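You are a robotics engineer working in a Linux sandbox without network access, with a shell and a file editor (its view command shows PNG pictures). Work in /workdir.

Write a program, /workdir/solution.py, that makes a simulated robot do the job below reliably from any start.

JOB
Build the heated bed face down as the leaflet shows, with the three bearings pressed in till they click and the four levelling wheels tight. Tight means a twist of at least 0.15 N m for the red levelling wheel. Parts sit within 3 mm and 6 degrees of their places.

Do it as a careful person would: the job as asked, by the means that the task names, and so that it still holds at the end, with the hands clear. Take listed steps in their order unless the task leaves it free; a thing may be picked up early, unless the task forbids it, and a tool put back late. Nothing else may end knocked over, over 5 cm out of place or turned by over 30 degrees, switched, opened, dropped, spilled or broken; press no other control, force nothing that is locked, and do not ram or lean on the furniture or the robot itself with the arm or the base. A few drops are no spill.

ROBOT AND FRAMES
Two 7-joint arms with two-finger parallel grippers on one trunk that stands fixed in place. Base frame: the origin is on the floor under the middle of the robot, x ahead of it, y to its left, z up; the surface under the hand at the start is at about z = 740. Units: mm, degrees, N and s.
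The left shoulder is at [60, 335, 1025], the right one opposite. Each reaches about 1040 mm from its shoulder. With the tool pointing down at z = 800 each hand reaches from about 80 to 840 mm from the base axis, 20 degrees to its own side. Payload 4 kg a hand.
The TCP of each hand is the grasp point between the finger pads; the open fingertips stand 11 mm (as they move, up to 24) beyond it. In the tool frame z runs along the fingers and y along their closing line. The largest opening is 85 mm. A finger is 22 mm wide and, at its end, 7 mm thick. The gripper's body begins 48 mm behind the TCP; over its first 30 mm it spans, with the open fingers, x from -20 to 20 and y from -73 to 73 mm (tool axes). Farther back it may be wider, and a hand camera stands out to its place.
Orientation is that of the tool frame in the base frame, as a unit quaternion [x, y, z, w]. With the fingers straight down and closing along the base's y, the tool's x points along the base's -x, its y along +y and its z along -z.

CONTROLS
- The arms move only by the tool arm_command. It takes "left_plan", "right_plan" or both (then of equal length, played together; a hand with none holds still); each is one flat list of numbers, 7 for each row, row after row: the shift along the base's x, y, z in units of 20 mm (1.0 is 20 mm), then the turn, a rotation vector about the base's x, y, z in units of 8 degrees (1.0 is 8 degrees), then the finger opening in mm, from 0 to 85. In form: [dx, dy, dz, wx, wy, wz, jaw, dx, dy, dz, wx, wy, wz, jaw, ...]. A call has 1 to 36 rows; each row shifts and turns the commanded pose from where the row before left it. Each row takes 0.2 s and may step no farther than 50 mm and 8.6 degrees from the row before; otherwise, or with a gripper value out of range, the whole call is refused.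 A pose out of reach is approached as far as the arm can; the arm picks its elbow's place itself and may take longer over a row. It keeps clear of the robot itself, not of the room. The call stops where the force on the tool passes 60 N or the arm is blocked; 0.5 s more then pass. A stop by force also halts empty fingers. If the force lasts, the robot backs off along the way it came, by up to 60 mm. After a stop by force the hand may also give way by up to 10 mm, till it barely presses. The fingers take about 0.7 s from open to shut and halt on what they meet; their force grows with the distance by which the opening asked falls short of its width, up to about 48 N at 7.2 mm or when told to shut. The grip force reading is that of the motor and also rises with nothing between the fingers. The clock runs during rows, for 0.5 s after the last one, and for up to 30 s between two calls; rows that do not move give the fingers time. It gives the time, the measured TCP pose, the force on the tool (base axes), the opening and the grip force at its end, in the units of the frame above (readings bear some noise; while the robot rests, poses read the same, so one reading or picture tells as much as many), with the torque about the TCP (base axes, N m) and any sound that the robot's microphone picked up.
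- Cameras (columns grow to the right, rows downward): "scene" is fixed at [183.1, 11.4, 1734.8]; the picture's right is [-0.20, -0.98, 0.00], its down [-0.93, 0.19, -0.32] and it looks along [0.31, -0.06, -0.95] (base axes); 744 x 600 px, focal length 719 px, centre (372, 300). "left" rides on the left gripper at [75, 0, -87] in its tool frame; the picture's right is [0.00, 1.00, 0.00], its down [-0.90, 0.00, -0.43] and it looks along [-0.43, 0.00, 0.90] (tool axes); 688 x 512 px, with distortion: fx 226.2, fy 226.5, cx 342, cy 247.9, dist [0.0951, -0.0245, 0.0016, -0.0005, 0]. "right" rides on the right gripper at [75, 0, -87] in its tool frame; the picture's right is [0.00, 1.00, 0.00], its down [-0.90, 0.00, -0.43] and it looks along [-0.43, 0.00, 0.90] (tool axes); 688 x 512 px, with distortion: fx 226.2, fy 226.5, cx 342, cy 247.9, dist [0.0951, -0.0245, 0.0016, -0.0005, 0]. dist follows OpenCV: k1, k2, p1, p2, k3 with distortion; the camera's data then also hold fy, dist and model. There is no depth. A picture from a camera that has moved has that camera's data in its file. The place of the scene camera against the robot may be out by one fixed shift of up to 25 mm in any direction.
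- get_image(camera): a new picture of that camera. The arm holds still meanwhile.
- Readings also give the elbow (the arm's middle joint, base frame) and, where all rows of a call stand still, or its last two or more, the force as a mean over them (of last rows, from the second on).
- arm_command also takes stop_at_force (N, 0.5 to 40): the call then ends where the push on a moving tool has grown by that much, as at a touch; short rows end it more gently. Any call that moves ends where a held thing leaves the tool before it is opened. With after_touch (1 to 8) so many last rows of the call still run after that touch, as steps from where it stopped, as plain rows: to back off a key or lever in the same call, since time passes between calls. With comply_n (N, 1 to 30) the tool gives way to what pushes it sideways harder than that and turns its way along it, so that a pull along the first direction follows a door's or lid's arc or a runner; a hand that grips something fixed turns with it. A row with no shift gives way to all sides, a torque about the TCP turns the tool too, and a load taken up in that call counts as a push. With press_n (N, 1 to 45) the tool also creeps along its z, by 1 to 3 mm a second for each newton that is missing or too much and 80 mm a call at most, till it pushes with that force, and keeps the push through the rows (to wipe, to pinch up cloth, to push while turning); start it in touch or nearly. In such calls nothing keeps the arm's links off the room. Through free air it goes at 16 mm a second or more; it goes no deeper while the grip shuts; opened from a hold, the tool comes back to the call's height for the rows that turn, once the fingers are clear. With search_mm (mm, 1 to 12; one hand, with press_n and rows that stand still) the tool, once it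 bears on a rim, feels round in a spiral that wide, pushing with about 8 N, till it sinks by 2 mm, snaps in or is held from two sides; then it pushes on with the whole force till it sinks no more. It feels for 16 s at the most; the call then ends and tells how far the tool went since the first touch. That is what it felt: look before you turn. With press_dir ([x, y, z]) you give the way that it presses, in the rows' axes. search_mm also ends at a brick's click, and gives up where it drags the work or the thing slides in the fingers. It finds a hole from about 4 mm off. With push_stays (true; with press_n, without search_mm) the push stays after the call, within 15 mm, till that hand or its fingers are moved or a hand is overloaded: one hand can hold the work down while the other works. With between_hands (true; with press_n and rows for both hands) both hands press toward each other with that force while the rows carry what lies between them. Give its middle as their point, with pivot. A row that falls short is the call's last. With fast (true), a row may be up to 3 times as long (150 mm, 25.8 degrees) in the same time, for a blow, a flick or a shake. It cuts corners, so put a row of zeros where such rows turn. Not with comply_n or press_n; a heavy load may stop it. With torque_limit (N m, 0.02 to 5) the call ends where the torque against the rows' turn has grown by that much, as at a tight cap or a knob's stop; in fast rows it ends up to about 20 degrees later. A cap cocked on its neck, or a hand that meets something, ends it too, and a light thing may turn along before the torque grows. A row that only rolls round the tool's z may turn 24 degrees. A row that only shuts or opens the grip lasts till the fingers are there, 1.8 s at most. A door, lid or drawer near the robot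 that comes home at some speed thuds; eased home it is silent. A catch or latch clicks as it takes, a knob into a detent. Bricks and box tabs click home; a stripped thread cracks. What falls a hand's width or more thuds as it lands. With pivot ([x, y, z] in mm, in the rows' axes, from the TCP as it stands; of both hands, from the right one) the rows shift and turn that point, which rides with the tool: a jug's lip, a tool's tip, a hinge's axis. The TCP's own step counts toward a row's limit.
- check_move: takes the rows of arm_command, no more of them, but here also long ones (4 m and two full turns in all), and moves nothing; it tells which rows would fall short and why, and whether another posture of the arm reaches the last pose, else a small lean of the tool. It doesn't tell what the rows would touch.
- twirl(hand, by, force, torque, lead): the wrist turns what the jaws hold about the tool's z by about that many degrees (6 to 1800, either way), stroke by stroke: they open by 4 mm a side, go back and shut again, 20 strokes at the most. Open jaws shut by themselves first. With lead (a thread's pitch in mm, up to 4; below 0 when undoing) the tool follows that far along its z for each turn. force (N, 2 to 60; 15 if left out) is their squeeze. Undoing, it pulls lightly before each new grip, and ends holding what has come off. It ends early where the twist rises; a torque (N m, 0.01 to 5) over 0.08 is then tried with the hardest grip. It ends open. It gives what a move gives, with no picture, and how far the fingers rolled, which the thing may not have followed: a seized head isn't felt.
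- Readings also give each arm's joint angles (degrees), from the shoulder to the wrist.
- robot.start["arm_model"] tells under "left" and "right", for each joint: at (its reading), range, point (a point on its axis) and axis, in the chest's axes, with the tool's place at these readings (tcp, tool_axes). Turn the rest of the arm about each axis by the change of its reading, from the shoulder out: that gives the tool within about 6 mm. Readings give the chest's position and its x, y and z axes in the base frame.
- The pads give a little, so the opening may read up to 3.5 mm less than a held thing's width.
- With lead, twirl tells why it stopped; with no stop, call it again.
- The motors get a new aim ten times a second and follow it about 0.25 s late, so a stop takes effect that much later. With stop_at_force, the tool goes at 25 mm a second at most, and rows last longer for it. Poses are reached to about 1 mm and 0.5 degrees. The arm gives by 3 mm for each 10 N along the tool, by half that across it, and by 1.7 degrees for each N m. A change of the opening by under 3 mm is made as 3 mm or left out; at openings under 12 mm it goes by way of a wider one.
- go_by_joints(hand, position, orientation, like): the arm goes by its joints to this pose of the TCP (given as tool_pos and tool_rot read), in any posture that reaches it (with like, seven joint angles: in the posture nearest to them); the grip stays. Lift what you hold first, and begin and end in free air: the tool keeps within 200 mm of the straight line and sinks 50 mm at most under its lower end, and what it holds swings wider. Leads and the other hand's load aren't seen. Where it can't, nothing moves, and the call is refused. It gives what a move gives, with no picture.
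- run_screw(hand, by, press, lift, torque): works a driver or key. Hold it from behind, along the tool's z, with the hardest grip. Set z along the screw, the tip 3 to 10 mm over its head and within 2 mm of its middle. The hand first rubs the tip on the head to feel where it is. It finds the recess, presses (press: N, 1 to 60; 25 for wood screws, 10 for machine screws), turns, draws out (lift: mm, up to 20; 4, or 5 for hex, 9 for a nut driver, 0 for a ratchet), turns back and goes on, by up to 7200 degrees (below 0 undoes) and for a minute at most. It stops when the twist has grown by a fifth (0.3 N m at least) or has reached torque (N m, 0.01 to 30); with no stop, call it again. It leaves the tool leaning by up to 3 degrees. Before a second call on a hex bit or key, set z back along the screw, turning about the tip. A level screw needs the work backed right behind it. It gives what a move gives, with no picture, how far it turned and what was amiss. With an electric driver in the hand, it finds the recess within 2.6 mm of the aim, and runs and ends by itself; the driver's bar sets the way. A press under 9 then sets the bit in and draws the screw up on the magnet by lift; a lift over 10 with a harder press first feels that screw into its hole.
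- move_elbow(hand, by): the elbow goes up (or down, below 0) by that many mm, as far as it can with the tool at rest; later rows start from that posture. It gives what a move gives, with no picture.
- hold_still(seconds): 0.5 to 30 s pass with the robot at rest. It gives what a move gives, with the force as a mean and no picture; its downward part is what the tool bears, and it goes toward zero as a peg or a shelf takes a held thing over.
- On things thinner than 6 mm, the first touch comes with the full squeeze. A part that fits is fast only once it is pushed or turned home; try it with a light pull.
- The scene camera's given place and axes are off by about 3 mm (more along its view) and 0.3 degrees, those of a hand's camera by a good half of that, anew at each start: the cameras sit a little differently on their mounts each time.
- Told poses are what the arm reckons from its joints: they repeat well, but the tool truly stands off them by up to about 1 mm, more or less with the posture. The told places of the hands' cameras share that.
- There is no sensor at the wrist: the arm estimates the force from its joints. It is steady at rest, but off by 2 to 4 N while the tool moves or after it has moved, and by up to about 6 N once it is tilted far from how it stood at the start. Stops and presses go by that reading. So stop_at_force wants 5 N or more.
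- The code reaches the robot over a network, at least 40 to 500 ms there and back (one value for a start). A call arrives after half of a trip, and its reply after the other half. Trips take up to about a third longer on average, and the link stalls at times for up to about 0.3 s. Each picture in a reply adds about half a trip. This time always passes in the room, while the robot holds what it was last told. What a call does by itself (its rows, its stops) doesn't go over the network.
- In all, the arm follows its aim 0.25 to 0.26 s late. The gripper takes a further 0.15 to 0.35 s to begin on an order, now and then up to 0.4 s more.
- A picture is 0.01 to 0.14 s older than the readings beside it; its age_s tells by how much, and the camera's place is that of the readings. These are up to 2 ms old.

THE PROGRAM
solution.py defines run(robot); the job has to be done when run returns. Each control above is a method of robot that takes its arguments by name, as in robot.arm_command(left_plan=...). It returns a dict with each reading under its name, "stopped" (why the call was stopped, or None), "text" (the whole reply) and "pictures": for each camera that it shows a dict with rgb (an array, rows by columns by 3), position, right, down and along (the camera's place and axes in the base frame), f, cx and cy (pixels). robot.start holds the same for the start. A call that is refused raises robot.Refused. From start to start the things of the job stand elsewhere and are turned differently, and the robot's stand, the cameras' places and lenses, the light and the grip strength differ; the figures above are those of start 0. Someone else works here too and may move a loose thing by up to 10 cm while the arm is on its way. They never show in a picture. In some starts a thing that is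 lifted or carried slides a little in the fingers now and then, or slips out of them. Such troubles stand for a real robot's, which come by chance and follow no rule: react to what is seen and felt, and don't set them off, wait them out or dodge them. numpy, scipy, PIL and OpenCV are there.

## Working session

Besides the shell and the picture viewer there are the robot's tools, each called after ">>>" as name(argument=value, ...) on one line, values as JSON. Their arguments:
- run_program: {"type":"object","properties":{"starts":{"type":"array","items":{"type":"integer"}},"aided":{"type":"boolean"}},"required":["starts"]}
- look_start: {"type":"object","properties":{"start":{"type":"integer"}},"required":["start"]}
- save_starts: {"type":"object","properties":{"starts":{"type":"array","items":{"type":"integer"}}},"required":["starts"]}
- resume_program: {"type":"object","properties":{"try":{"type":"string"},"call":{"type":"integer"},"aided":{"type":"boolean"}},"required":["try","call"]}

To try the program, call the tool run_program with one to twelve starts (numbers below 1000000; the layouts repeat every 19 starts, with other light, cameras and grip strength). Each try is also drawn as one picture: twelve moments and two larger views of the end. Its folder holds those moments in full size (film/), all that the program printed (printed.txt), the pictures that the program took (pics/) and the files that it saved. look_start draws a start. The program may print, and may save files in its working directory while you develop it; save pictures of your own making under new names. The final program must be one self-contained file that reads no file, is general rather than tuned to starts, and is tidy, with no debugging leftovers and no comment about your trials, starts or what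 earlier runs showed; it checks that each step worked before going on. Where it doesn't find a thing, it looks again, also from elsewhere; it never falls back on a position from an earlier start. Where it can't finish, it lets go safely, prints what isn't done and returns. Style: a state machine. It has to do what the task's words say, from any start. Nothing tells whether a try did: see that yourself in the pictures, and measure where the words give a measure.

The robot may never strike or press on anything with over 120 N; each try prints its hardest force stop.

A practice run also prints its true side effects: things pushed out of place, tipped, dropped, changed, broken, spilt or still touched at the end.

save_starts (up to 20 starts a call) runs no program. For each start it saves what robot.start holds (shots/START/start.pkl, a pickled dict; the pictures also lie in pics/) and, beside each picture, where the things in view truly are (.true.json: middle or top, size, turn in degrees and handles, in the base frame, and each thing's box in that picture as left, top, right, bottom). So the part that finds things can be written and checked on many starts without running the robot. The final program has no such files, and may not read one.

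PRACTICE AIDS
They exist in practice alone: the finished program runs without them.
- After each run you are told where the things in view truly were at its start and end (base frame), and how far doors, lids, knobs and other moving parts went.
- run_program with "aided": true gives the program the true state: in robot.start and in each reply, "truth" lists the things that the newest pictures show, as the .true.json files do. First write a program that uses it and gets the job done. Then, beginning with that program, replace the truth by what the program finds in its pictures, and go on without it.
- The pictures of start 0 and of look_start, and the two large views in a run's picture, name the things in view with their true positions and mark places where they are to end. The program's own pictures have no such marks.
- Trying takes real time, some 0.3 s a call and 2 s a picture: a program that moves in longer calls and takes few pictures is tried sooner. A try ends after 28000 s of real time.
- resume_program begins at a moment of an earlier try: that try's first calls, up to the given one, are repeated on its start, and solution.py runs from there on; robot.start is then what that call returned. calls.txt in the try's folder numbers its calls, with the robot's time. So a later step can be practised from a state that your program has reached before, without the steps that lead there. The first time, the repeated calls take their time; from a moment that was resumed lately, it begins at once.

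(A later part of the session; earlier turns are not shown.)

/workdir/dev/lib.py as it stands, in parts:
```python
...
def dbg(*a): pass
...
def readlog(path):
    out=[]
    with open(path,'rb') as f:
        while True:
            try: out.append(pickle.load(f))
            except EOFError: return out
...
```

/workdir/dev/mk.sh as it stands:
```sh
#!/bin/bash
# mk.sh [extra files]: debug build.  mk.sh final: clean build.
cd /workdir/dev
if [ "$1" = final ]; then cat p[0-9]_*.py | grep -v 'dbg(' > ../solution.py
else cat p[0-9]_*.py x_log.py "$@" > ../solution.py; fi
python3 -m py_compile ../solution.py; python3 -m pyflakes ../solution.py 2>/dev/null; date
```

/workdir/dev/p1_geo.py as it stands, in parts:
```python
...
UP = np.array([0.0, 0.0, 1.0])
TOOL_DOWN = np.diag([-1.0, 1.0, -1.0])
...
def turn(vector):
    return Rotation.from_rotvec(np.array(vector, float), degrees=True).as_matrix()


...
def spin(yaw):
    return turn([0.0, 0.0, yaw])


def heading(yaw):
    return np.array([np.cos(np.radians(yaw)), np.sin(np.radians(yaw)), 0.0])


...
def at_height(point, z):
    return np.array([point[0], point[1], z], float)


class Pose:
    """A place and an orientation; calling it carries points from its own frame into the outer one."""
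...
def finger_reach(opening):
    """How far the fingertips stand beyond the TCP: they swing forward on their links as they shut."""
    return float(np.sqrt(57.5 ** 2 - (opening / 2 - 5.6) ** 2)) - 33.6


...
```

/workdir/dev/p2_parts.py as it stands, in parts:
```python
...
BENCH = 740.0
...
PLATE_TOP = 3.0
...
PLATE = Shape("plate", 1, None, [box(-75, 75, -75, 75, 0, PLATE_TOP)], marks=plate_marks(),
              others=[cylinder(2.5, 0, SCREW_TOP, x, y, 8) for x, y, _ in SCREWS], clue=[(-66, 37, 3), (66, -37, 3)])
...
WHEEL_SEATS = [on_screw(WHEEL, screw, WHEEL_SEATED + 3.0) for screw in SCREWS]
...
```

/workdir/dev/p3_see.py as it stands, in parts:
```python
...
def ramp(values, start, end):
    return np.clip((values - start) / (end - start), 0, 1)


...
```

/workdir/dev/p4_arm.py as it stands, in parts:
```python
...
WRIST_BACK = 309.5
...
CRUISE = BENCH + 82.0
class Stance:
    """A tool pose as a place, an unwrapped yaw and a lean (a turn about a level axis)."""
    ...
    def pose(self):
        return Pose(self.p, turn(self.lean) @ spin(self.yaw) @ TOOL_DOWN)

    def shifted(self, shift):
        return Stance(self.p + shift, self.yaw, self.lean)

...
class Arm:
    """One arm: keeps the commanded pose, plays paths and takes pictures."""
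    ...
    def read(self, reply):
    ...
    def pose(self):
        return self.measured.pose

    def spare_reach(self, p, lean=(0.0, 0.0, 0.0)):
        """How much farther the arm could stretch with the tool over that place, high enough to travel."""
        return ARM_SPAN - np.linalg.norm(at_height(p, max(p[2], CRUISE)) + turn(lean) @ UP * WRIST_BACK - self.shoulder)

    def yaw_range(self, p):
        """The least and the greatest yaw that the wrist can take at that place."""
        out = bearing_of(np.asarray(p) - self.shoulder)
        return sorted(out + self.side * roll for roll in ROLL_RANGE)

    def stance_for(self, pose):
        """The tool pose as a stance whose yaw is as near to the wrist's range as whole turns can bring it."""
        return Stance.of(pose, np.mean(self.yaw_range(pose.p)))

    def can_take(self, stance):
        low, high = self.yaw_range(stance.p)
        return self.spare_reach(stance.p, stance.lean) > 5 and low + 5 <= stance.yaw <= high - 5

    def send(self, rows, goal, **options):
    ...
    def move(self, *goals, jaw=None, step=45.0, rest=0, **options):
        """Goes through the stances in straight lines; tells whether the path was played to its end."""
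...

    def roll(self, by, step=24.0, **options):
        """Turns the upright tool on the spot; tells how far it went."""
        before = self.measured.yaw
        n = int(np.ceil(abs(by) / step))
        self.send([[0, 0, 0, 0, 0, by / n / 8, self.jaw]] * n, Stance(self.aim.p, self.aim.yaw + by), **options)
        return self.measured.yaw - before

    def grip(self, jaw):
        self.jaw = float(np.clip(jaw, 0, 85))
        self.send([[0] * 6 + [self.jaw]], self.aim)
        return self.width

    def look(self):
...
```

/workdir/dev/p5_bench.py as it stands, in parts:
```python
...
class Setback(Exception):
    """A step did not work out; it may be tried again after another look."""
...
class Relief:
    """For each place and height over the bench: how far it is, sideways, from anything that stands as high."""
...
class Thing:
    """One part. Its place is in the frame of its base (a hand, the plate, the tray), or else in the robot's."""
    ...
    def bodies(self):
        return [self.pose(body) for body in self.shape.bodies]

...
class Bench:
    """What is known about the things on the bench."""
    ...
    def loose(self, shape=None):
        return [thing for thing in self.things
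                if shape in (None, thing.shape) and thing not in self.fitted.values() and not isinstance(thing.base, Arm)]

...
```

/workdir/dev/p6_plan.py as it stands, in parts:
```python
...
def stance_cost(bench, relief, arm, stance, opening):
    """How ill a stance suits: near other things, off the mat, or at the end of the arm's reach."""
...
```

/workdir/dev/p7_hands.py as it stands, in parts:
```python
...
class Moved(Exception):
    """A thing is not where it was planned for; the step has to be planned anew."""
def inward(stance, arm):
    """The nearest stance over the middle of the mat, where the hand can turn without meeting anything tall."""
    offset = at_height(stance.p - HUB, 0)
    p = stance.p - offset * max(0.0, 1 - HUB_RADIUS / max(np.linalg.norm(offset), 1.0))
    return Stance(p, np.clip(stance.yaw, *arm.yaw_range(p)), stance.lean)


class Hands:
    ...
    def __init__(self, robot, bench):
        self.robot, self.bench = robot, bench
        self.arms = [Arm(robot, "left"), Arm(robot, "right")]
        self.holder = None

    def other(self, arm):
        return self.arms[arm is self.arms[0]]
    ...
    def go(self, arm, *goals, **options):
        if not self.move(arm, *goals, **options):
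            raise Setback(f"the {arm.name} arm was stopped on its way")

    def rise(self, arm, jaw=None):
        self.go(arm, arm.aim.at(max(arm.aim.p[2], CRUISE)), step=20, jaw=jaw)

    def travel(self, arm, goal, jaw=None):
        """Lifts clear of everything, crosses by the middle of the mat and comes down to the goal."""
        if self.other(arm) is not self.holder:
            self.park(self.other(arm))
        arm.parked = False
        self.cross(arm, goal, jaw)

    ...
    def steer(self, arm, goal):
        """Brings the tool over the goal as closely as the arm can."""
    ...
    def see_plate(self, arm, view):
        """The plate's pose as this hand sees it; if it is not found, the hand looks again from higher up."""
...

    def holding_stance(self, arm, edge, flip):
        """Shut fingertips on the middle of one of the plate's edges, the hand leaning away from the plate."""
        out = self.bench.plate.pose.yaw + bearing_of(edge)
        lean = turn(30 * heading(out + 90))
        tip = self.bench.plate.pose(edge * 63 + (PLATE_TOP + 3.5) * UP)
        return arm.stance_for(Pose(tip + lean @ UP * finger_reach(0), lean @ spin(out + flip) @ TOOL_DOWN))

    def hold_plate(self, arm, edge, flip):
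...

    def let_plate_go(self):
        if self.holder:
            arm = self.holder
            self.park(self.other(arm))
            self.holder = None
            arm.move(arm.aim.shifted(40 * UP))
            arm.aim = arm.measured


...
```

```bash
cd /workdir/dev; python3 - <<'EOF'
import re
s=open('p6_plan.py').read()
s+='''

def holding_stance(arm, plate, out, flip, lean):
    """Shut fingertips on the middle of the plate's edge that faces out, the hand leaning away from the plate."""
    tilt = turn(lean * heading(plate.yaw + out + 90))
    tip = plate(63 * heading(out) + (PLATE_TOP + 7 * np.sin(np.radians(lean))) * UP)
    return arm.stance_for(Pose(tip + tilt @ UP * finger_reach(0), tilt @ spin(plate.yaw + out + flip) @ TOOL_DOWN))


def best_holding(bench, arms, seat, current):
    """Which hand holds the plate, and how, while the other one turns the wheel on this seat."""
    plate, relief, options = bench.plate.pose, Relief([body for thing in bench.loose() for body in thing.bodies()]), []
    wheel = plate(seat.place.p)
    for (holder, worker), out, flip, lean in itertools.product((arms, arms[::-1]), (0, 90, 180, 270), (90, -90), (30, 20)):
        if worker.spare_reach(wheel) > 5 and heading(out) @ seat.place.p < 0:
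            stance = holding_stance(holder, plate, out, flip, lean)
            one, other = (np.linspace(wrist, arm.shoulder, 30)[:, :2] for wrist, arm in ((stance.pose([0, 0, -WRIST_BACK]), holder), (wheel, worker)))
            gap = np.linalg.norm(one[:, None] - other, axis=2).min()
            cost = stance_cost(bench, relief, holder, stance, 0) + 8 * ramp(gap, 260, 120) + 0.3 * (lean < 30)
            way = (holder, out, flip, lean)
            options.append((cost + ramp(worker.spare_reach(wheel), 25, 5) - (way == current), gap, way))
    cost, gap, way = min(options, key=lambda option: option[0], default=(np.inf, 0, None))
    dbg('  holding', cost, gap)
    if cost == np.inf:
        raise Setback("the hands cannot both reach the plate")
    return way
'''
open('p6_plan.py','w').write(s)
EOF
cat > t5.py <<'EOF'
from lib import *
import lib
class R: start={"chest position":[0,0,1024.7]}
def mk(name):
    a=Arm.__new__(Arm); a.name=name; a.side=1 if name=='left' else -1; a.shoulder=np.array([60,335*a.side,1024.7]); return a
arms=[mk('left'),mk('right')]
b=Bench(); b.mat[:]=True; b.off_mat[:]=0
got=[]
lib.dbg=lambda *a: got.append(a[1:])
for p in [(480,0),(540,0),(600,0),(608,45),(598,-73),(630,130),(560,140),(560,-120)]:
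    print(p)
    for yaw in range(0,90,15):
        b.plate=Thing(PLATE,Pose([*p,740],spin(yaw))); out=[]
        for seat in WHEEL_SEATS:
            try:
                w=best_holding(b,arms,seat,None); out.append('%s %3d %3d %d c%.1f g%3.0f'%(w[0].name[0],*w[1:],*got[-1]))
            except Setback: out.append('--- none ---')
        print('  ',yaw,' | '.join(out))
EOF
python3 t5.py
```

```text
(480, 0)
   0 r 270  90 30 c0.0 g298 | r 270  90 30 c0.0 g298 | l  90  90 30 c0.0 g298 | l  90  90 30 c0.0 g298
   15 r 270  90 30 c0.0 g290 | r 270  90 30 c0.0 g298 | l  90  90 30 c0.0 g298 | l  90  90 30 c0.0 g298
   30 r 270 -90 30 c0.0 g264 | r 180  90 30 c0.0 g283 | l  90  90 30 c0.0 g293 | l   0  90 30 c0.0 g262
   45 l   0  90 30 c1.9 g227 | r 180  90 30 c0.0 g298 | l  90  90 30 c0.0 g273 | l   0  90 30 c0.0 g286
   60 l   0  90 30 c0.0 g264 | r 180  90 30 c0.0 g298 | r 180  90 30 c0.0 g293 | l   0  90 30 c0.0 g297
   75 l   0  90 30 c0.0 g290 | r 180  90 30 c0.0 g298 | r 180  90 30 c0.0 g298 | l   0  90 30 c0.0 g298
(540, 0)
   0 r 270  90 30 c0.0 g298 | r 270  90 30 c0.0 g298 | l  90  90 30 c0.0 g298 | l  90  90 30 c0.0 g298
   15 r 270  90 30 c0.0 g288 | r 270  90 30 c0.0 g298 | l  90  90 30 c0.0 g298 | l  90  90 30 c0.0 g298
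   30 r 270 -90 30 c0.0 g260 | r 180  90 30 c0.0 g277 | l  90  90 30 c0.0 g290 | l  90  90 30 c0.0 g298
   45 l   0  90 30 c2.2 g222 | r 180  90 30 c0.0 g297 | l  90  90 30 c0.0 g267 | l   0  90 30 c0.0 g284
   60 l   0  90 30 c0.0 g260 | r 180  90 30 c0.0 g298 | r 180  90 30 c0.0 g290 | l   0  90 30 c0.0 g297
   75 l   0  90 30 c0.0 g288 | r 180  90 30 c0.0 g298 | r 180  90 30 c0.0 g298 | l   0  90 30 c0.0 g298
(600, 0)
   0 r 270  90 30 c0.0 g298 | r 270  90 30 c0.0 g298 | l  90  90 30 c0.0 g298 | l  90  90 30 c0.0 g298
   15 r 270  90 30 c0.0 g286 | r 270  90 30 c0.0 g298 | l  90  90 30 c0.0 g298 | l  90  90 30 c0.0 g298
   30 r 270 -90 30 c0.1 g258 | r 180  90 30 c0.0 g272 | l  90  90 30 c0.5 g287 | l  90  90 30 c0.0 g298
   45 l   0  90 20 c5.5 g183 | r 180  90 30 c0.0 g295 | --- none --- | l  90  90 30 c0.0 g295
   60 l   0  90 30 c0.1 g258 | r 180  90 30 c0.0 g298 | r 180  90 30 c0.5 g287 | l   0  90 30 c0.0 g296
   75 l   0  90 30 c0.0 g286 | r 180  90 30 c0.0 g298 | r 180  90 30 c0.0 g298 | l   0  90 30 c0.0 g298
(608, 45)
   0 r 270  90 30 c0.0 g298 | r 270  90 30 c0.0 g298 | l  90  90 30 c0.0 g298 | l  90  90 30 c0.0 g297
   15 r 270  90 30 c0.0 g291 | r 270  90 30 c0.0 g298 | l  90  90 30 c1.0 g298 | l  90  90 30 c0.0 g298
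   30 r 270 -90 30 c0.2 g266 | r 180  90 30 c0.0 g263 | r 180  90 30 c3.8 g208 | l  90  90 30 c0.0 g298
   45 l   0  90 20 c5.9 g172 | r 180  90 30 c0.0 g291 | r 180  90 30 c1.0 g252 | l  90  90 30 c0.0 g297
   60 l   0  90 30 c0.8 g247 | r 180  90 30 c0.0 g298 | r 180  90 30 c0.0 g282 | l   0  90 30 c0.0 g293
   75 l   0  90 30 c0.0 g279 | r 180  90 30 c0.0 g298 | r 180  90 30 c0.0 g297 | l   0  90 30 c0.0 g298
(598, -73)
   0 r 270  90 30 c0.0 g295 | r 270  90 30 c0.2 g298 | l  90  90 30 c0.0 g298 | l  90  90 30 c0.0 g298
   15 r 270 -90 30 c0.0 g274 | r 270 -90 30 c0.0 g298 | l  90  90 30 c0.0 g296 | l  90  90 30 c0.0 g298
   30 r 270 -90 30 c1.2 g240 | r 180  90 30 c0.0 g283 | l  90  90 30 c0.0 g278 | l  90  90 30 c0.0 g298
   45 r 270 -90 30 c4.8 g196 | r 180  90 30 c0.0 g298 | l  90  90 30 c0.8 g246 | l  90  90 30 c0.0 g288
   60 l   0  90 30 c0.1 g272 | r 180  90 30 c0.0 g298 | l  90  90 30 c3.3 g202 | l   0  90 30 c0.1 g298
   75 l   0  90 30 c0.0 g294 | r 180  90 30 c0.0 g298 | l  90  90 30 c6.5 g147 | l   0  90 30 c0.0 g298
(630, 130)
   0 r 270  90 30 c0.0 g298 | r 270  90 30 c0.0 g298 | r 180  90 30 c8.0 g 57 | l  90  90 30 c0.0 g289
   15 r 270  90 30 c0.0 g297 | r 270  90 30 c0.0 g298 | r 180 -90 30 c8.1 g122 | l  90  90 30 c0.0 g298
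   30 --- none --- | r 180  90 30 c1.2 g240 | r 180  90 30 c4.8 g180 | l  90  90 30 c0.0 g298
   45 l   0  90 20 c7.6 g149 | r 180  90 30 c0.0 g278 | r 180  90 30 c1.8 g229 | l  90  90 30 c0.0 g298
   60 l   0  90 30 c2.1 g223 | r 180  90 30 c0.0 g297 | r 180  90 30 c0.0 g267 | l  90  90 30 c0.8 g288
   75 l   0  90 30 c0.0 g262 | r 180  90 30 c0.0 g298 | r 180  90 30 c0.0 g290 | r  90  90 30 c8.0 g  9
(560, 140)
   0 r 270  90 30 c0.0 g298 | r 270  90 30 c0.0 g298 | l  90  90 30 c0.4 g298 | l  90  90 30 c0.0 g287
   15 r 270  90 30 c0.0 g298 | r 270  90 30 c0.0 g298 | r 180 -90 30 c7.5 g129 | l  90  90 30 c0.0 g298
   30 r 270  90 30 c0.0 g284 | r 270  90 30 c0.0 g298 | r 180  90 30 c4.3 g185 | l  90  90 30 c0.0 g298
   45 l   0  90 30 c4.9 g175 | r 180  90 30 c0.0 g279 | r 180  90 30 c1.5 g233 | l  90  90 30 c0.0 g298
   60 l   0  90 30 c2.3 g220 | r 180  90 30 c0.0 g297 | r 180  90 30 c0.0 g269 | l   0  90 30 c0.0 g283
   75 l   0  90 30 c0.1 g259 | r 180  90 30 c0.0 g298 | r 180  90 30 c0.0 g291 | l   0  90 30 c0.0 g297
(560, -120)
   0 r 270  90 30 c0.0 g290 | r 270  90 30 c0.0 g298 | l  90  90 30 c0.0 g298 | l  90  90 30 c0.0 g298
   15 r 270 -90 30 c0.0 g264 | r 180  90 30 c0.0 g263 | l  90  90 30 c0.0 g293 | l  90  90 30 c0.0 g298
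   30 r 270 -90 30 c1.9 g227 | r 180  90 30 c0.0 g291 | l  90  90 30 c0.0 g273 | l  90  90 30 c0.0 g298
   45 l   0  90 20 c4.4 g210 | r 180  90 30 c0.0 g298 | l  90  90 30 c1.2 g238 | l  90  90 30 c0.0 g282
   60 l   0  90 30 c0.0 g281 | r 180  90 30 c0.0 g298 | l  90  90 30 c3.9 g192 | l   0  90 30 c0.0 g298
   75 l   0  90 30 c0.0 g297 | r 180  90 30 c0.0 g298 | r 180  90 30 c0.9 g298 | l   0  90 30 c0.0 g298
```

```bash
cd /workdir/dev; python3 - <<'EOF'
s=open('p7_hands.py').read()
a=s.index('    def holding_stance(self'); b=s.index('    def let_plate_go')
s=s[:a]+'''    def hold_plate(self, arm, out, flip, lean):
        """Pins the plate to the mat, so that it does not spin with a wheel."""
        self.let_plate_go()
        plate = self.bench.plate
        stance = holding_stance(arm, plate.pose, out, flip, lean)
        self.travel(arm, inward(Stance(at_height(plate.pose.p, CRUISE), stance.yaw).shifted(50 * heading(stance.yaw)), arm), jaw=60)
        self.see_plate(arm, arm.look())
        stance = holding_stance(arm, plate.pose, out, flip, lean)
        if not arm.can_take(stance):
            raise Moved(PLATE.name)
        dbg('HOLD', arm.name, out, flip, lean, stance.p, stance.yaw)
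        self.travel(arm, stance.shifted(12 * UP), jaw=0)
        self.move(arm, stance.shifted(-5 * UP), step=1.5, stop_at_force=6)
        dbg('  touch', arm.measured.p - stance.p)
        if abs(arm.measured.p[2] - stance.p[2]) > 4:
            raise Setback("the holding hand did not find the plate")
        self.holder, self.holding = arm, (arm, out, flip, lean)
        self.move(arm, arm.aim, rest=4, press_n=12, press_dir=[0, 0, -1], push_stays=True)

'''+s[b:]
s=s.replace("        self.holder = None\n\n    def other","        self.holder = self.holding = None\n\n    def other").replace("            self.holder = None\n","            self.holder = self.holding = None\n")
open('p7_hands.py','w').write(s)
s=open('p4_arm.py').read()
s=s.replace('''    def roll(self, by, step=24.0, **options):
        """Turns the upright tool on the spot; tells how far it went."""
        before = self.measured.yaw
        n = int(np.ceil(abs(by) / step))
        self.send([[0, 0, 0, 0, 0, by / n / 8, self.jaw]] * n, Stance(self.aim.p, self.aim.yaw + by), **options)
''','''    def roll(self, by, climb=0.0, step=24.0, **options):
        """Turns the upright tool on the spot; tells how far it went."""
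        before = self.measured.yaw
        n = int(np.ceil(abs(by) / step))
        self.send([[0, 0, climb / n / 20, 0, 0, by / n / 8, self.jaw]] * n, Stance(self.aim.p + climb * UP, self.aim.yaw + by), **options)
''')
open('p4_arm.py','w').write(s)
EOF
cat > x1.py <<'EOF'
RESUME=('016_start17',362)
def wheel_down(b, arm, seat, limit=0.35, **kw):
    H=b.hands; c=b.bench.plate.pose(seat.place.p); low,high=arm.yaw_range(c)
    H.travel(arm, Stance(at_height(c,CRUISE),high-8), jaw=50)
    c=H.see_plate(arm,arm.look())(seat.place.p)
    top=Stance(at_height(c,BENCH+33+finger_reach(42)),high-8)
    H.steer(arm,top.shifted(14*UP)); H.go(arm,top,step=3,stop_at_force=8)
    total=0
    for k in range(6):
        arm.grip(36)
        went=arm.roll(low+8-arm.aim.yaw, torque_limit=limit, **kw); total-=went
        dbg('  stroke',went,total,arm.measured.p-top.p, arm.reply[arm.name+'_ft_torque'])
        if arm.reply['stopped']: break
        arm.grip(50); arm.roll(top.yaw-arm.aim.yaw); H.go(arm,top)
    return top
def tz(b,arm,tag):
    r=b.robot.hold_still(seconds=0.5); arm.read(r)
    t={x['name']+str(i):x for i,x in enumerate(b.robot.truth or [])}
    dbg(tag,'yaw %.1f'%arm.measured.yaw,'T',r[arm.name+'_ft_torque'],'F',arm.force)
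def experiment(b):
    H=b.hands
    for n,seat in enumerate(WHEEL_SEATS[:2]):
        way=best_holding(b.bench,b.arms,seat,H.holding)
        if way!=H.holding: H.hold_plate(*way)
        arm=H.other(H.holder)
        top=wheel_down(b,arm,seat)
        tz(b,arm,'stopped'); arm.grip(50); tz(b,arm,'open')
        arm.roll(top.yaw-arm.aim.yaw); H.go(arm,top); tz(b,arm,'back'); arm.grip(0); tz(b,arm,'shut')
        if n==0:
            for k in range(22):
                arm.roll(-12); dbg('  step',k,'yaw %.1f'%arm.measured.yaw,arm.reply[arm.name+'_ft_torque'],arm.force, arm.width)
        else:
            arm.grip(50)
            for T in (0.3,0.45,0.6):
                arm.read(b.robot.twirl(hand=arm.name,by=360,force=30,torque=T,lead=0.8)); arm.aim=arm.measured
        arm.grip(50); H.rise(arm); H.see_plate(arm,arm.look())
    H.let_plate_go()
    for seat,F in zip(WHEEL_SEATS[2:],(25,40)):
        arm=max(b.arms,key=lambda a:a.spare_reach(b.bench.plate.pose(seat.place.p)))
        top=wheel_down(b,arm,seat,limit=0.9)
        break
EOF
sed -i 's/^    H.let_plate_go()$/    H.let_plate_go(); return/' x1.py; bash mk.sh x1.py
```

```text
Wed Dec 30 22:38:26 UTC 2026
```

>>> resume_program(try="016_start17", call=362, aided=true)

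```text
start 17: the program ran to its end; ended at 792 s after 114 calls; force stops 0; side effects: none; picture: runs/017_start17/film.png
truly, at the start (base frame, mm): heated bed plate middle [578.0, 25.0, 759.0], turned -93.0 degrees; cork pad middle [647.0, -116.0, 745.0], turned -116.0 degrees; cork pad middle [733.0, -287.0, 745.0], turned -78.0 degrees; cable bracket middle [421.0, -144.0, 748.0], turned -178.0 degrees; short spacer middle [377.0, 190.0, 747.0], turned -126.0 degrees; long spacer middle [430.0, 26.0, 749.0], turned 133.0 degrees; long spacer middle [425.0, 249.0, 749.0], turned 2.0 degrees; long spacer middle [396.0, -12.0, 749.0], turned -100.0 degrees; bed carriage middle [677.0, 240.0, 751.0], turned -70.0 degrees; red levelling wheel middle [524.0, -277.0, 747.0], turned 155.0 degrees; red levelling wheel middle [634.0, -203.0, 747.0], turned -87.0 degrees; red levelling wheel middle [532.0, -175.0, 747.0], turned -48.0 degrees; red levelling wheel middle [735.0, -18.0, 747.0], turned -117.0 degrees; linear bearing middle [478.0, 298.0, 752.0], turned -67.0 degrees; linear bearing middle [498.0, 252.0, 752.0], turned -67.0 degrees; linear bearing middle [518.0, 206.0, 752.0], turned -67.0 degrees
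truly, at the end (base frame, mm): heated bed plate middle [559.0, 0.0, 759.0], turned -118.0 degrees; cork pad middle [572.0, 27.0, 748.0], turned -117.0 degrees; cork pad middle [546.0, -25.0, 748.0], turned -118.0 degrees; cable bracket middle [658.0, 19.0, 749.0], turned -118.0 degrees; short spacer middle [643.0, 25.0, 754.0], turned 27.0 degrees; long spacer middle [534.0, 84.0, 752.0], turned 178.0 degrees; long spacer middle [475.0, -26.0, 752.0], turned 65.0 degrees; long spacer middle [586.0, -84.0, 752.0], turned -22.0 degrees; bed carriage middle [559.0, -1.0, 772.0], turned -118.0 degrees; red levelling wheel middle [476.0, -27.0, 775.0], turned 83.0 degrees; red levelling wheel middle [586.0, -84.0, 772.0], turned -173.0 degrees; red levelling wheel middle [533.0, 83.0, 775.0], turned 74.0 degrees; red levelling wheel middle [643.0, 26.0, 772.0], turned 136.0 degrees; linear bearing middle [593.0, 8.0, 775.0], turned -118.0 degrees; linear bearing middle [571.0, -33.0, 775.0], turned 63.0 degrees; linear bearing middle [536.0, 12.0, 775.0], turned 62.0 degrees
```

```bash
cd /workdir/runs; grep -v ' look ' 017_start17/dbg.txt | cut -c1-250
```

```text
== tighten_wheels call 0 t=0
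  holding 0.0 298.0824950154467
  plate [546.53  11.6  739.84] moved [-0.09 -0.17 -0.16] yaw -98.37 0.03 sup 1.00 167 [0.06 0.07 0.25 0.07]
HOLD right 0 90 30 [535.64 -62.42 766.96] -8.371665177741761
  touch [ 0.2  -0.08 -1.91]
  #6 t=554.0 arm_command {'press_n': 12, 'press_dir': [0, 0, -1], 'push_stays': True} r [534.9, -62.6, 764.2] F [-1.8, -3.2, 12.1] T [-0.07, 0.27, 0.48] w 0.0 | 
  plate [545.79  12.23 740.13] moved [-0.73  0.63  0.13] yaw -98.43 -0.05 sup 1.00 97 [0.21 0.37 0.59 0.12]
  #16 t=575.9 arm_command {'torque_limit': 0.35} l [616.9, 65.4, 794.1] F [1.2, 2.1, 0.1] T [0.18, 0.07, -0.04] w 41.6 | 
  stroke -319.01043422279525 319.01043422279525 [ 0.33  0.78 -0.68] [0.18, 0.07, -0.04]
  #21 t=591.5 arm_command {'torque_limit': 0.35} l [617.1, 65.3, 794.7] F [1.2, 1.3, 0.1] T [0.2, -0.15, -0.13] w 41.6 | 
  stroke -318.9106462549497 637.9210804777449 [ 0.53  0.68 -0.08] [0.2, -0.15, -0.13]
  #26 t=606.1 arm_command {'torque_limit': 0.35} l [617.0, 65.5, 794.1] F [2.5, 0.9, -0.3] T [0.33, 0.17, -0.05] w 40.5 | 
  stroke -318.85425785198447 956.7753383297294 [ 0.43  0.88 -0.68] [0.33, 0.17, -0.05]
  #31 t=618.2 arm_command {'torque_limit': 0.35} l [617.3, 65.5, 794.6] F [1.7, -1.1, 0.8] T [0.14, 0.03, -0.33] w 41.6 | stopped in row 9 (left hand): the torque grew by the amount asked; the commanded pose is now the measured one
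  stroke -181.23658371774772 1138.0119220474771 [ 0.73  0.88 -0.18] [0.14, 0.03, -0.33]
  #32 t=619.3 hold_still {'seconds': 0.5} r [536.0, -61.5, 764.2] F [-0.3, -1.1, 12.1] T [-0.1, 0.19, 0.48] w 0.0 | 
stopped yaw 120.5 T [0.17, -0.09, -0.31] F [ 0.4 -1.8  1.1]
  #34 t=621.7 hold_still {'seconds': 0.5} r [536.2, -61.5, 764.3] F [-0.3, -1.2, 12.2] T [-0.1, 0.21, 0.46] w 0.0 | 
open yaw 120.5 T [0.29, -0.05, -0.16] F [-0.2 -1.7  1.3]
  #37 t=627.2 hold_still {'seconds': 0.5} r [536.2, -61.5, 764.4] F [-0.1, -0.9, 12.1] T [-0.1, 0.2, 0.46] w 0.0 | 
back yaw 301.4 T [0.2, 0.13, -0.16] F [ 0.2 -1.1  2. ]
  #39 t=630.0 hold_still {'seconds': 0.5} r [536.3, -61.4, 764.4] F [-0.3, -1.2, 12.6] T [-0.12, 0.2, 0.45] w 0.0 | 
shut yaw 301.5 T [0.25, -0.01, -0.19] F [ 2.9 -1.2  3.4]
  step 0 yaw 290.1 [0.04, 0.06, 0.26] [ 4.  -0.1  2.6] 41.6
  step 1 yaw 278.5 [0.23, -0.01, 0.38] [ 3.2 -0.4  2.7] 41.6
  step 2 yaw 266.6 [0.01, -0.3, 0.42] [0.  0.8 4.2] 41.6
  step 3 yaw 253.7 [0.09, -0.29, 0.07] [0.2 0.1 3.4] 41.6
  step 4 yaw 242.3 [0.41, 0.16, 0.41] [ 1.3 -2.4  1.8] 40.9
  step 5 yaw 230.6 [0.27, 0.03, 0.65] [ 4.4 -3.2  1.9] 41.2
  step 6 yaw 218.1 [0.25, 0.09, 0.23] [ 1.5 -2.6  1.2] 42.0
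  step 7 yaw 205.3 [0.39, 0.02, -0.07] [-0.4 -3.2  1.2] 40.9
  step 8 yaw 194.6 [0.12, -0.01, 0.64] [ 0.8 -3.1  1.6] 41.6
  step 9 yaw 181.9 [0.19, -0.21, 0.22] [-0.6 -1.5 -0.5] 41.6
  step 10 yaw 169.8 [0.32, -0.33, 0.07] [-0.1  0.   0.7] 40.9
  step 11 yaw 158.3 [0.34, -0.11, 0.52] [-0.6 -1.7 -1. ] 41.6
  step 12 yaw 145.6 [0.39, -0.04, 0.15] [ 0.7  1.7 -0.2] 41.6
  step 13 yaw 134.4 [0.15, -0.19, 0.64] [1.9 0.8 0.6] 40.9
  step 14 yaw 121.5 [0.25, 0.12, 0.01] [5.7 2.7 0.7] 41.6
  step 15 yaw 110.4 [0.3, -0.3, 0.24] [5.8 4.6 1.4] 40.1
  #56 t=646.3 arm_command {} l [619.3, 72.2, 795.0] F [0.6, -0.3, -0.3] T [0.4, 0.16, -0.16] w 0.0 | stopped in row 1 (left hand): the held thing left the tool; the commanded pose is now the measured one
  step 16 yaw 97.3 [0.4, 0.16, -0.16] [ 0.6 -0.3 -0.3] 0.0
  step 17 yaw 85.5 [0.22, -0.12, -0.12] [0.2 1.6 0.3] 0.0
  step 18 yaw 73.4 [0.22, -0.02, -0.15] [1.1 2.5 0.8] 0.0
  step 19 yaw 61.3 [0.38, -0.28, -0.11] [ 0.8  1.2 -0.5] 0.0
  step 20 yaw 49.5 [0.32, -0.04, -0.03] [1.6 3.2 2. ] 0.0
  step 21 yaw 37.4 [0.12, 0.02, -0.13] [1.6 4.5 0.9] 0.0
  plate [544.44  13.48 740.39] moved [-1.35  1.25  0.39] yaw -99.90 -1.47 sup 0.13 13 [0.24 0.25 0.53 0.34]
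  plate [560.05  -0.42 740.04] moved [ 14.25 -12.65   0.04] yaw -116.03 -17.60 sup 1.00 124 [0.07 0.08 0.22 0.12]
  holding 0.0 298.08249501544674
  plate [560.16  -0.16 739.5 ] moved [ 0.12  0.27 -0.5 ] yaw -116.00 0.03 sup 1.00 168 [0.06 0.07 0.26 0.07]
HOLD left 180 90 30 [592.96  67.09 766.96] 154.00111687350645
  #73 t=676.0 arm_command {'stop_at_force': 6} l [593.6, 67.6, 765.3] F [-3.8, -2.0, 2.1] T [0.37, -0.57, 0.25] w 0.0 | stopped in row 12 (left hand): the force on the tool changed by as much as was asked; the commanded pose now lies on the row's lin
  touch [ 0.27  0.35 -1.64]
  #74 t=677.6 arm_command {'press_n': 12, 'press_dir': [0, 0, -1], 'push_stays': True} l [594.4, 67.6, 764.2] F [-5.0, 0.6, 12.5] T [0.28, -0.43, 0.24] w 0.0 | 
  plate [561.1    0.03 739.48] moved [ 0.94  0.19 -0.52] yaw -116.01 -0.01 sup 1.00 114 [0.11 0.19 0.37 0.11]
  #82 t=692.3 arm_command {'torque_limit': 0.35} r [588.7, -83.0, 793.6] F [-1.1, -2.3, 0.6] T [-0.23, 0.25, 0.18] w 41.6 | 
  stroke -319.29598817153044 319.29598817153044 [-0.03 -0.11 -0.96] [-0.23, 0.25, 0.18]
  #87 t=706.8 arm_command {'torque_limit': 0.35} r [588.7, -83.2, 794.1] F [1.4, -1.3, 0.9] T [-0.23, 0.3, 0.18] w 40.9 | 
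  stroke -318.9520205106242 638.2480086821547 [-0.03 -0.31 -0.46] [-0.23, 0.3, 0.18]
  #92 t=720.5 arm_command {'torque_limit': 0.35} r [589.1, -82.8, 793.7] F [1.1, -1.6, 0.1] T [-0.01, 0.11, 0.04] w 42.0 | 
  stroke -318.9693249953061 957.2173336774608 [ 0.37  0.09 -0.86] [-0.01, 0.11, 0.04]
  #97 t=732.2 arm_command {'torque_limit': 0.35} r [588.8, -82.2, 794.2] F [-1.3, 1.9, 2.1] T [-0.14, -0.12, 0.09] w 40.5 | stopped in row 9 (right hand): the torque grew by the amount asked; the commanded pose is now the measured one
  stroke -165.42170273358613 1122.639036411047 [ 0.07  0.69 -0.36] [-0.14, -0.12, 0.09]
  #98 t=733.3 hold_still {'seconds': 0.5} r [588.8, -82.3, 794.2] F [-1.1, 2.3, 0.8] T [-0.12, 0.0, 0.22] w 40.5 | 
stopped yaw -147.6 T [-0.12, 0.0, 0.22] F [-1.1  2.3  0.8]
  #100 t=735.6 hold_still {'seconds': 0.5} r [588.9, -83.1, 794.5] F [1.1, 0.0, 0.4] T [-0.14, 0.23, 0.19] w 50.0 | 
open yaw -147.6 T [-0.14, 0.23, 0.19] F [1.1 0.  0.4]
  #103 t=740.6 hold_still {'seconds': 0.5} r [588.8, -83.6, 794.3] F [-0.7, 0.1, 0.8] T [-0.2, -0.07, 0.22] w 50.0 | 
back yaw 17.4 T [-0.2, -0.07, 0.22] F [-0.7  0.1  0.8]
  #105 t=743.5 hold_still {'seconds': 0.5} r [588.2, -83.1, 794.6] F [-1.2, 2.4, -0.3] T [-0.37, -0.17, 0.21] w 42.0 | 
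shut yaw 17.4 T [-0.37, -0.17, 0.21] F [-1.2  2.4 -0.3]
  #107 t=758.3 twirl {'hand': 'right', 'by': 360, 'force': 30, 'torque': 0.3, 'lead': 0.8} r [587.4, -83.6, 794.7] F [-0.1, 0.7, 1.1] T [-0.26, 0.11, 0.22] w 61.6 | fingers rolled: 1.0 / strokes: 2 / stopped: the twist at the wrist rose to the torque
  #108 t=771.0 twirl {'hand': 'right', 'by': 360, 'force': 30, 'torque': 0.45, 'lead': 0.8} r [587.2, -83.8, 794.7] F [1.2, -1.1, 0.6] T [0.07, 0.21, 0.17] w 60.8 | fingers rolled: 1.0 / strokes: 2 / stopped: the twist at the wrist rose to the torque
  #109 t=784.5 twirl {'hand': 'right', 'by': 360, 'force': 30, 'torque': 0.6, 'lead': 0.8} r [587.5, -84.7, 793.9] F [-1.1, 1.4, 0.9] T [-0.38, -0.15, 0.25] w 60.8 | fingers rolled: 1.0 / strokes: 2 / stopped: the twist at the wrist rose to the torqu
  plate [559.41  -0.93 739.67] moved [-1.69 -0.96 -0.33] yaw -117.71 -1.70 sup 1.00 147 [0.07 0.09 0.22 0.09]
```

View /workdir/runs/017_start17/film.png

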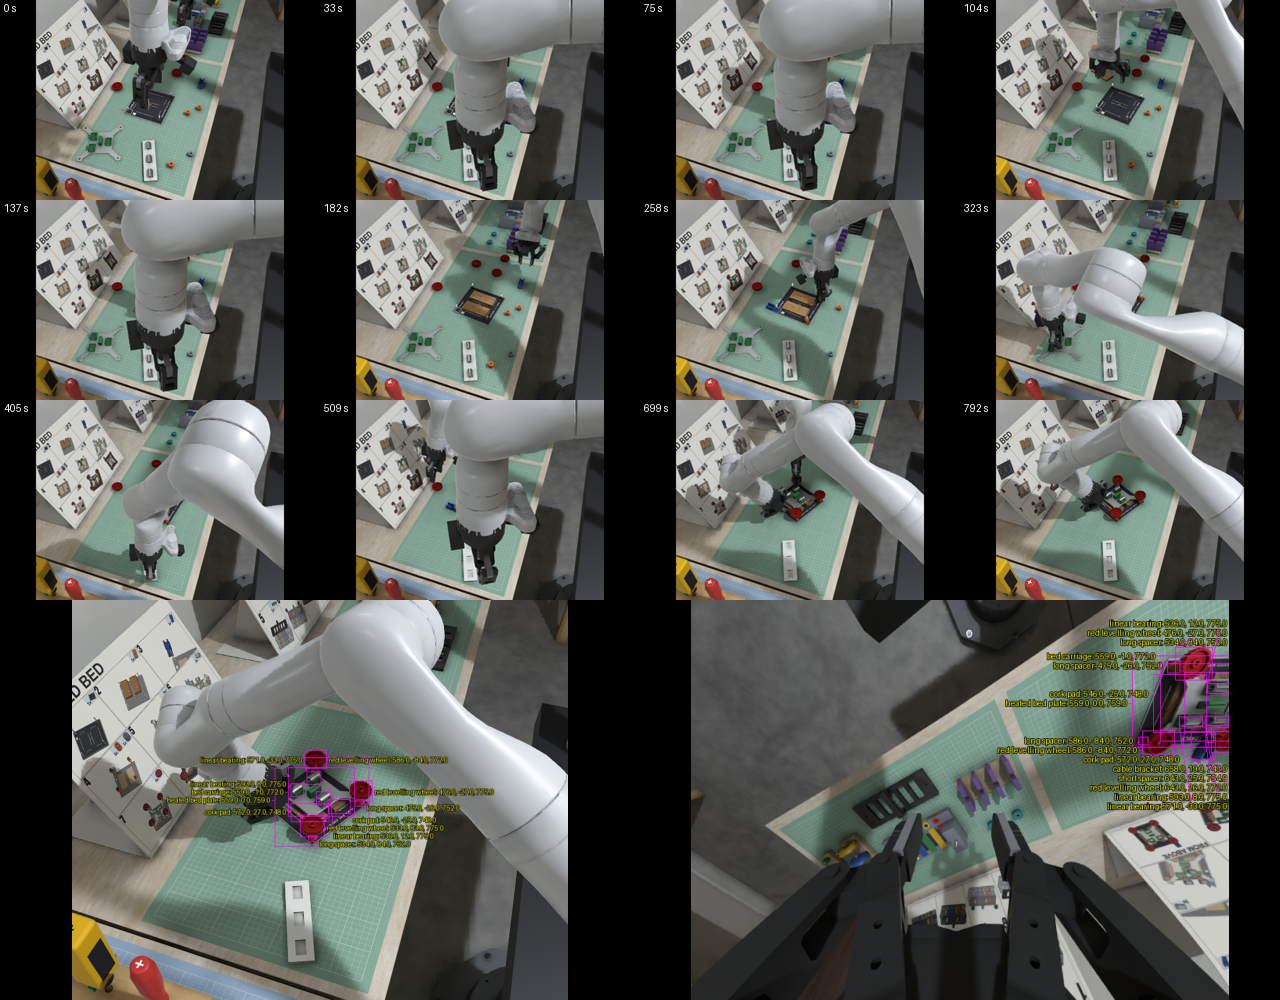

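```bash
cd /workdir/dev; cat > t6.py <<'EOF'
from lib import *
L=readlog('/workdir/runs/'+sys.argv[1]+'/log.pkl')
print(L[30][2].get('truth')[:2])
last=None
for i,(n,k,d) in enumerate(L):
    T=d.get('truth')
    if not T: continue
    P=[t for t in T if 'plate' in t['name']]; W=[t for t in T if 'wheel' in t['name']]
    s=str([(p['centre'],p.get('turn')) for p in P])+' '+str(sorted((w['centre'],w.get('turn')) for w in W))
    if s!=last: print(i,n,d.get('time'),s)
    last=s
EOF
python3 t6.py 017_start17 | cut -c1-260
```

```text
[{'name': 'heated bed plate', 'centre': [547.0, 13.0, 759.0], 'size': [150.0, 150.0, 38.0], 'yaw': -98.0, 'tilt': 0, 'foot_top_z': [740.0, 778.0]}, {'name': 'cork pad', 'centre': [551.0, 44.0, 748.0], 'size': [42.0, 96.0, 10.0], 'yaw': -98.0, 'tilt': 0, 'foot_
0 start 543.8 [([547.0, 13.0, 759.0], None)] [([476.0, -40.0, 775.0], None), ([494.0, 83.0, 775.0], None), ([599.0, -58.0, 775.0], None), ([617.0, 65.0, 775.0], None)]
7 arm_command 561.9 [([547.0, 13.0, 759.0], None)] [([477.0, -40.0, 775.0], None), ([494.0, 83.0, 775.0], None), ([599.0, -57.0, 775.0], None), ([617.0, 65.0, 775.0], None)]
9 get_image None [([547.0, 13.0, 759.0], None)] [([477.0, -40.0, 775.0], None), ([495.0, 83.0, 775.0], None), ([599.0, -57.0, 775.0], None), ([617.0, 65.0, 775.0], None)]
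12 arm_command 566.5 [([547.0, 13.0, 759.0], None)] [([477.0, -39.0, 775.0], None), ([495.0, 83.0, 775.0], None), ([600.0, -57.0, 775.0], None), ([617.0, 65.0, 775.0], None)]
14 arm_command 569.1 [([547.0, 13.0, 759.0], None)] [([477.0, -39.0, 775.0], None), ([495.0, 83.0, 775.0], None), ([600.0, -57.0, 775.0], None), ([617.0, 66.0, 775.0], None)]
16 arm_command 575.9 [([547.0, 13.0, 759.0], None)] [([477.0, -39.0, 775.0], None), ([495.0, 83.0, 775.0], None), ([600.0, -57.0, 775.0], None), ([617.0, 65.0, 774.0], None)]
18 arm_command 582.5 [([547.0, 13.0, 759.0], None)] [([477.0, -39.0, 775.0], None), ([495.0, 83.0, 775.0], None), ([600.0, -57.0, 775.0], None), ([618.0, 66.0, 774.0], None)]
21 arm_command 591.5 [([547.0, 13.0, 759.0], None)] [([477.0, -39.0, 775.0], None), ([495.0, 83.0, 775.0], None), ([600.0, -57.0, 775.0], None), ([617.0, 66.0, 773.0], None)]
31 arm_command 618.2 [([547.0, 13.0, 759.0], None)] [([477.0, -39.0, 775.0], None), ([495.0, 83.0, 775.0], None), ([600.0, -57.0, 775.0], None), ([618.0, 66.0, 772.0], None)]
32 hold_still 619.3 [([547.0, 13.0, 759.0], None)] [([477.0, -39.0, 775.0], None), ([495.0, 83.0, 775.0], None), ([600.0, -57.0, 775.0], None), ([617.0, 66.0, 772.0], None)]
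33 arm_command 620.6 [([547.0, 13.0, 759.0], None)] [([477.0, -39.0, 775.0], None), ([494.0, 83.0, 775.0], None), ([600.0, -57.0, 775.0], None), ([617.0, 66.0, 772.0], None)]
34 hold_still 621.7 [([547.0, 13.0, 759.0], None)] [([477.0, -39.0, 775.0], None), ([495.0, 83.0, 775.0], None), ([600.0, -57.0, 775.0], None), ([617.0, 66.0, 772.0], None)]
35 arm_command 625.0 [([547.0, 14.0, 759.0], None)] [([477.0, -39.0, 775.0], None), ([495.0, 84.0, 775.0], None), ([600.0, -56.0, 775.0], None), ([617.0, 66.0, 772.0], None)]
39 hold_still 630.0 [([547.0, 14.0, 759.0], None)] [([477.0, -39.0, 775.0], None), ([494.0, 84.0, 775.0], None), ([600.0, -56.0, 775.0], None), ([617.0, 66.0, 772.0], None)]
43 arm_command 633.3 [([547.0, 14.0, 759.0], None)] [([477.0, -39.0, 775.0], None), ([495.0, 84.0, 775.0], None), ([600.0, -56.0, 775.0], None), ([617.0, 66.0, 772.0], None)]
45 arm_command 634.9 [([548.0, 14.0, 759.0], None)] [([477.0, -38.0, 775.0], None), ([496.0, 84.0, 775.0], None), ([600.0, -57.0, 775.0], None), ([618.0, 66.0, 772.0], None)]
48 arm_command 637.5 [([548.0, 14.0, 759.0], None)] [([477.0, -38.0, 775.0], None), ([496.0, 85.0, 775.0], None), ([600.0, -57.0, 775.0], None), ([619.0, 66.0, 772.0], None)]
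50 arm_command 639.9 [([549.0, 14.0, 759.0], None)] [([478.0, -37.0, 775.0], None), ([497.0, 85.0, 775.0], None), ([600.0, -57.0, 775.0], None), ([620.0, 65.0, 772.0], None)]
51 arm_command 640.7 [([550.0, 13.0, 759.0], None)] [([477.0, -37.0, 775.0], None), ([500.0, 85.0, 775.0], None), ([599.0, -59.0, 775.0], None), ([622.0, 63.0, 772.0], None)]
52 arm_command 641.5 [([550.0, 13.0, 759.0], None)] [([477.0, -37.0, 775.0], None), ([500.0, 85.0, 775.0], None), ([599.0, -59.0, 775.0], None), ([622.0, 62.0, 772.0], None)]
53 arm_command 642.4 [([551.0, 12.0, 759.0], None)] [([478.0, -36.0, 775.0], None), ([502.0, 85.0, 775.0], None), ([599.0, -61.0, 775.0], None), ([624.0, 60.0, 772.0], None)]
54 arm_command 643.2 [([551.0, 11.0, 759.0], None)] [([477.0, -36.0, 775.0], None), ([504.0, 85.0, 775.0], None), ([598.0, -63.0, 775.0], None), ([625.0, 58.0, 772.0], None)]
55 arm_command 644.0 [([552.0, 10.0, 759.0], None)] [([477.0, -36.0, 775.0], None), ([506.0, 84.0, 775.0], None), ([598.0, -65.0, 775.0], None), ([627.0, 55.0, 773.0], None)]
56 arm_command 646.3 [([549.0, 0.0, 759.0], None)] [([472.0, -42.0, 775.0], None), ([508.0, 77.0, 775.0], None), ([591.0, -77.0, 775.0], None), ([627.0, 42.0, 772.0], None)]
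57 arm_command 647.1 [([550.0, 0.0, 759.0], None)] [([472.0, -41.0, 775.0], None), ([508.0, 77.0, 775.0], None), ([591.0, -77.0, 775.0], None), ([627.0, 42.0, 772.0], None)]
59 arm_command 648.7 [([550.0, 0.0, 759.0], None)] [([472.0, -41.0, 775.0], None), ([508.0, 78.0, 775.0], None), ([591.0, -77.0, 775.0], None), ([627.0, 42.0, 772.0], None)]
62 arm_command 651.8 [([561.0, 0.0, 759.0], None)] [([478.0, -29.0, 775.0], None), ([532.0, 83.0, 775.0], None), ([590.0, -83.0, 775.0], None), ([644.0, 29.0, 772.0], None)]
63 arm_command 653.5 [([561.0, 0.0, 759.0], None)] [([478.0, -28.0, 775.0], None), ([532.0, 83.0, 775.0], None), ([590.0, -83.0, 775.0], None), ([644.0, 29.0, 772.0], None)]
65 arm_command 658.3 [([561.0, 1.0, 759.0], None)] [([478.0, -28.0, 775.0], None), ([532.0, 83.0, 775.0], None), ([590.0, -82.0, 775.0], None), ([644.0, 29.0, 772.0], None)]
75 arm_command 681.3 [([561.0, 0.0, 759.0], None)] [([478.0, -28.0, 775.0], None), ([533.0, 83.0, 775.0], None), ([590.0, -82.0, 775.0], None), ([644.0, 29.0, 772.0], None)]
82 arm_command 692.3 [([561.0, 0.0, 759.0], None)] [([478.0, -28.0, 775.0], None), ([533.0, 83.0, 775.0], None), ([589.0, -83.0, 774.0], None), ([644.0, 29.0, 772.0], None)]
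83 arm_command 693.5 [([561.0, 0.0, 759.0], None)] [([478.0, -28.0, 775.0], None), ([533.0, 83.0, 775.0], None), ([590.0, -83.0, 774.0], None), ([644.0, 29.0, 772.0], None)]
87 arm_command 706.8 [([561.0, 0.0, 759.0], None)] [([478.0, -28.0, 775.0], None), ([533.0, 83.0, 775.0], None), ([589.0, -83.0, 773.0], None), ([644.0, 29.0, 772.0], None)]
88 arm_command 708.0 [([561.0, 0.0, 759.0], None)] [([478.0, -28.0, 775.0], None), ([533.0, 83.0, 775.0], None), ([589.0, -83.0, 774.0], None), ([644.0, 29.0, 772.0], None)]
89 arm_command 713.4 [([561.0, 0.0, 759.0], None)] [([478.0, -28.0, 775.0], None), ([533.0, 83.0, 775.0], None), ([589.0, -83.0, 774.0], None), ([644.0, 28.0, 772.0], None)]
91 arm_command 715.4 [([561.0, 0.0, 759.0], None)] [([478.0, -28.0, 775.0], None), ([533.0, 83.0, 775.0], None), ([589.0, -83.0, 773.0], None), ([644.0, 28.0, 772.0], None)]
92 arm_command 720.5 [([561.0, 0.0, 759.0], None)] [([478.0, -28.0, 775.0], None), ([533.0, 83.0, 775.0], None), ([590.0, -83.0, 773.0], None), ([644.0, 29.0, 772.0], None)]
97 arm_command 732.2 [([560.0, 0.0, 759.0], None)] [([476.0, -26.0, 775.0], None), ([533.0, 84.0, 775.0], None), ([587.0, -83.0, 772.0], None), ([643.0, 27.0, 772.0], None)]
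98 hold_still 733.3 [([560.0, 0.0, 759.0], None)] [([476.0, -27.0, 775.0], None), ([533.0, 84.0, 775.0], None), ([587.0, -83.0, 772.0], None), ([643.0, 27.0, 772.0], None)]
99 arm_command 734.5 [([560.0, 0.0, 759.0], None)] [([476.0, -27.0, 775.0], None), ([533.0, 84.0, 775.0], None), ([587.0, -83.0, 773.0], None), ([643.0, 27.0, 772.0], None)]
104 arm_command 742.4 [([560.0, 0.0, 759.0], None)] [([476.0, -27.0, 775.0], None), ([533.0, 83.0, 775.0], None), ([587.0, -84.0, 772.0], None), ([643.0, 27.0, 772.0], None)]
106 arm_command 745.1 [([560.0, 0.0, 759.0], None)] [([476.0, -27.0, 775.0], None), ([533.0, 83.0, 775.0], None), ([587.0, -84.0, 773.0], None), ([643.0, 27.0, 772.0], None)]
107 twirl 758.3 [([560.0, 0.0, 759.0], None)] [([476.0, -27.0, 775.0], None), ([533.0, 83.0, 775.0], None), ([586.0, -84.0, 773.0], None), ([643.0, 26.0, 772.0], None)]
109 twirl 784.5 [([559.0, 0.0, 759.0], None)] [([476.0, -26.0, 775.0], None), ([533.0, 83.0, 775.0], None), ([586.0, -84.0, 773.0], None), ([643.0, 26.0, 772.0], None)]
112 get_image None [([559.0, 0.0, 759.0], None)] [([476.0, -26.0, 775.0], None), ([533.0, 83.0, 775.0], None), ([586.0, -84.0, 772.0], None), ([643.0, 26.0, 772.0], None)]
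113 arm_command 791.3 [([559.0, 0.0, 759.0], None)] [([476.0, -26.0, 775.0], None), ([533.0, 83.0, 775.0], None), ([586.0, -84.0, 773.0], None), ([643.0, 26.0, 772.0], None)]
114 arm_command 792.1 [([559.0, 0.0, 759.0], None)] [([476.0, -27.0, 775.0], None), ([533.0, 83.0, 775.0], None), ([586.0, -84.0, 772.0], None), ([643.0, 26.0, 772.0], None)]
```

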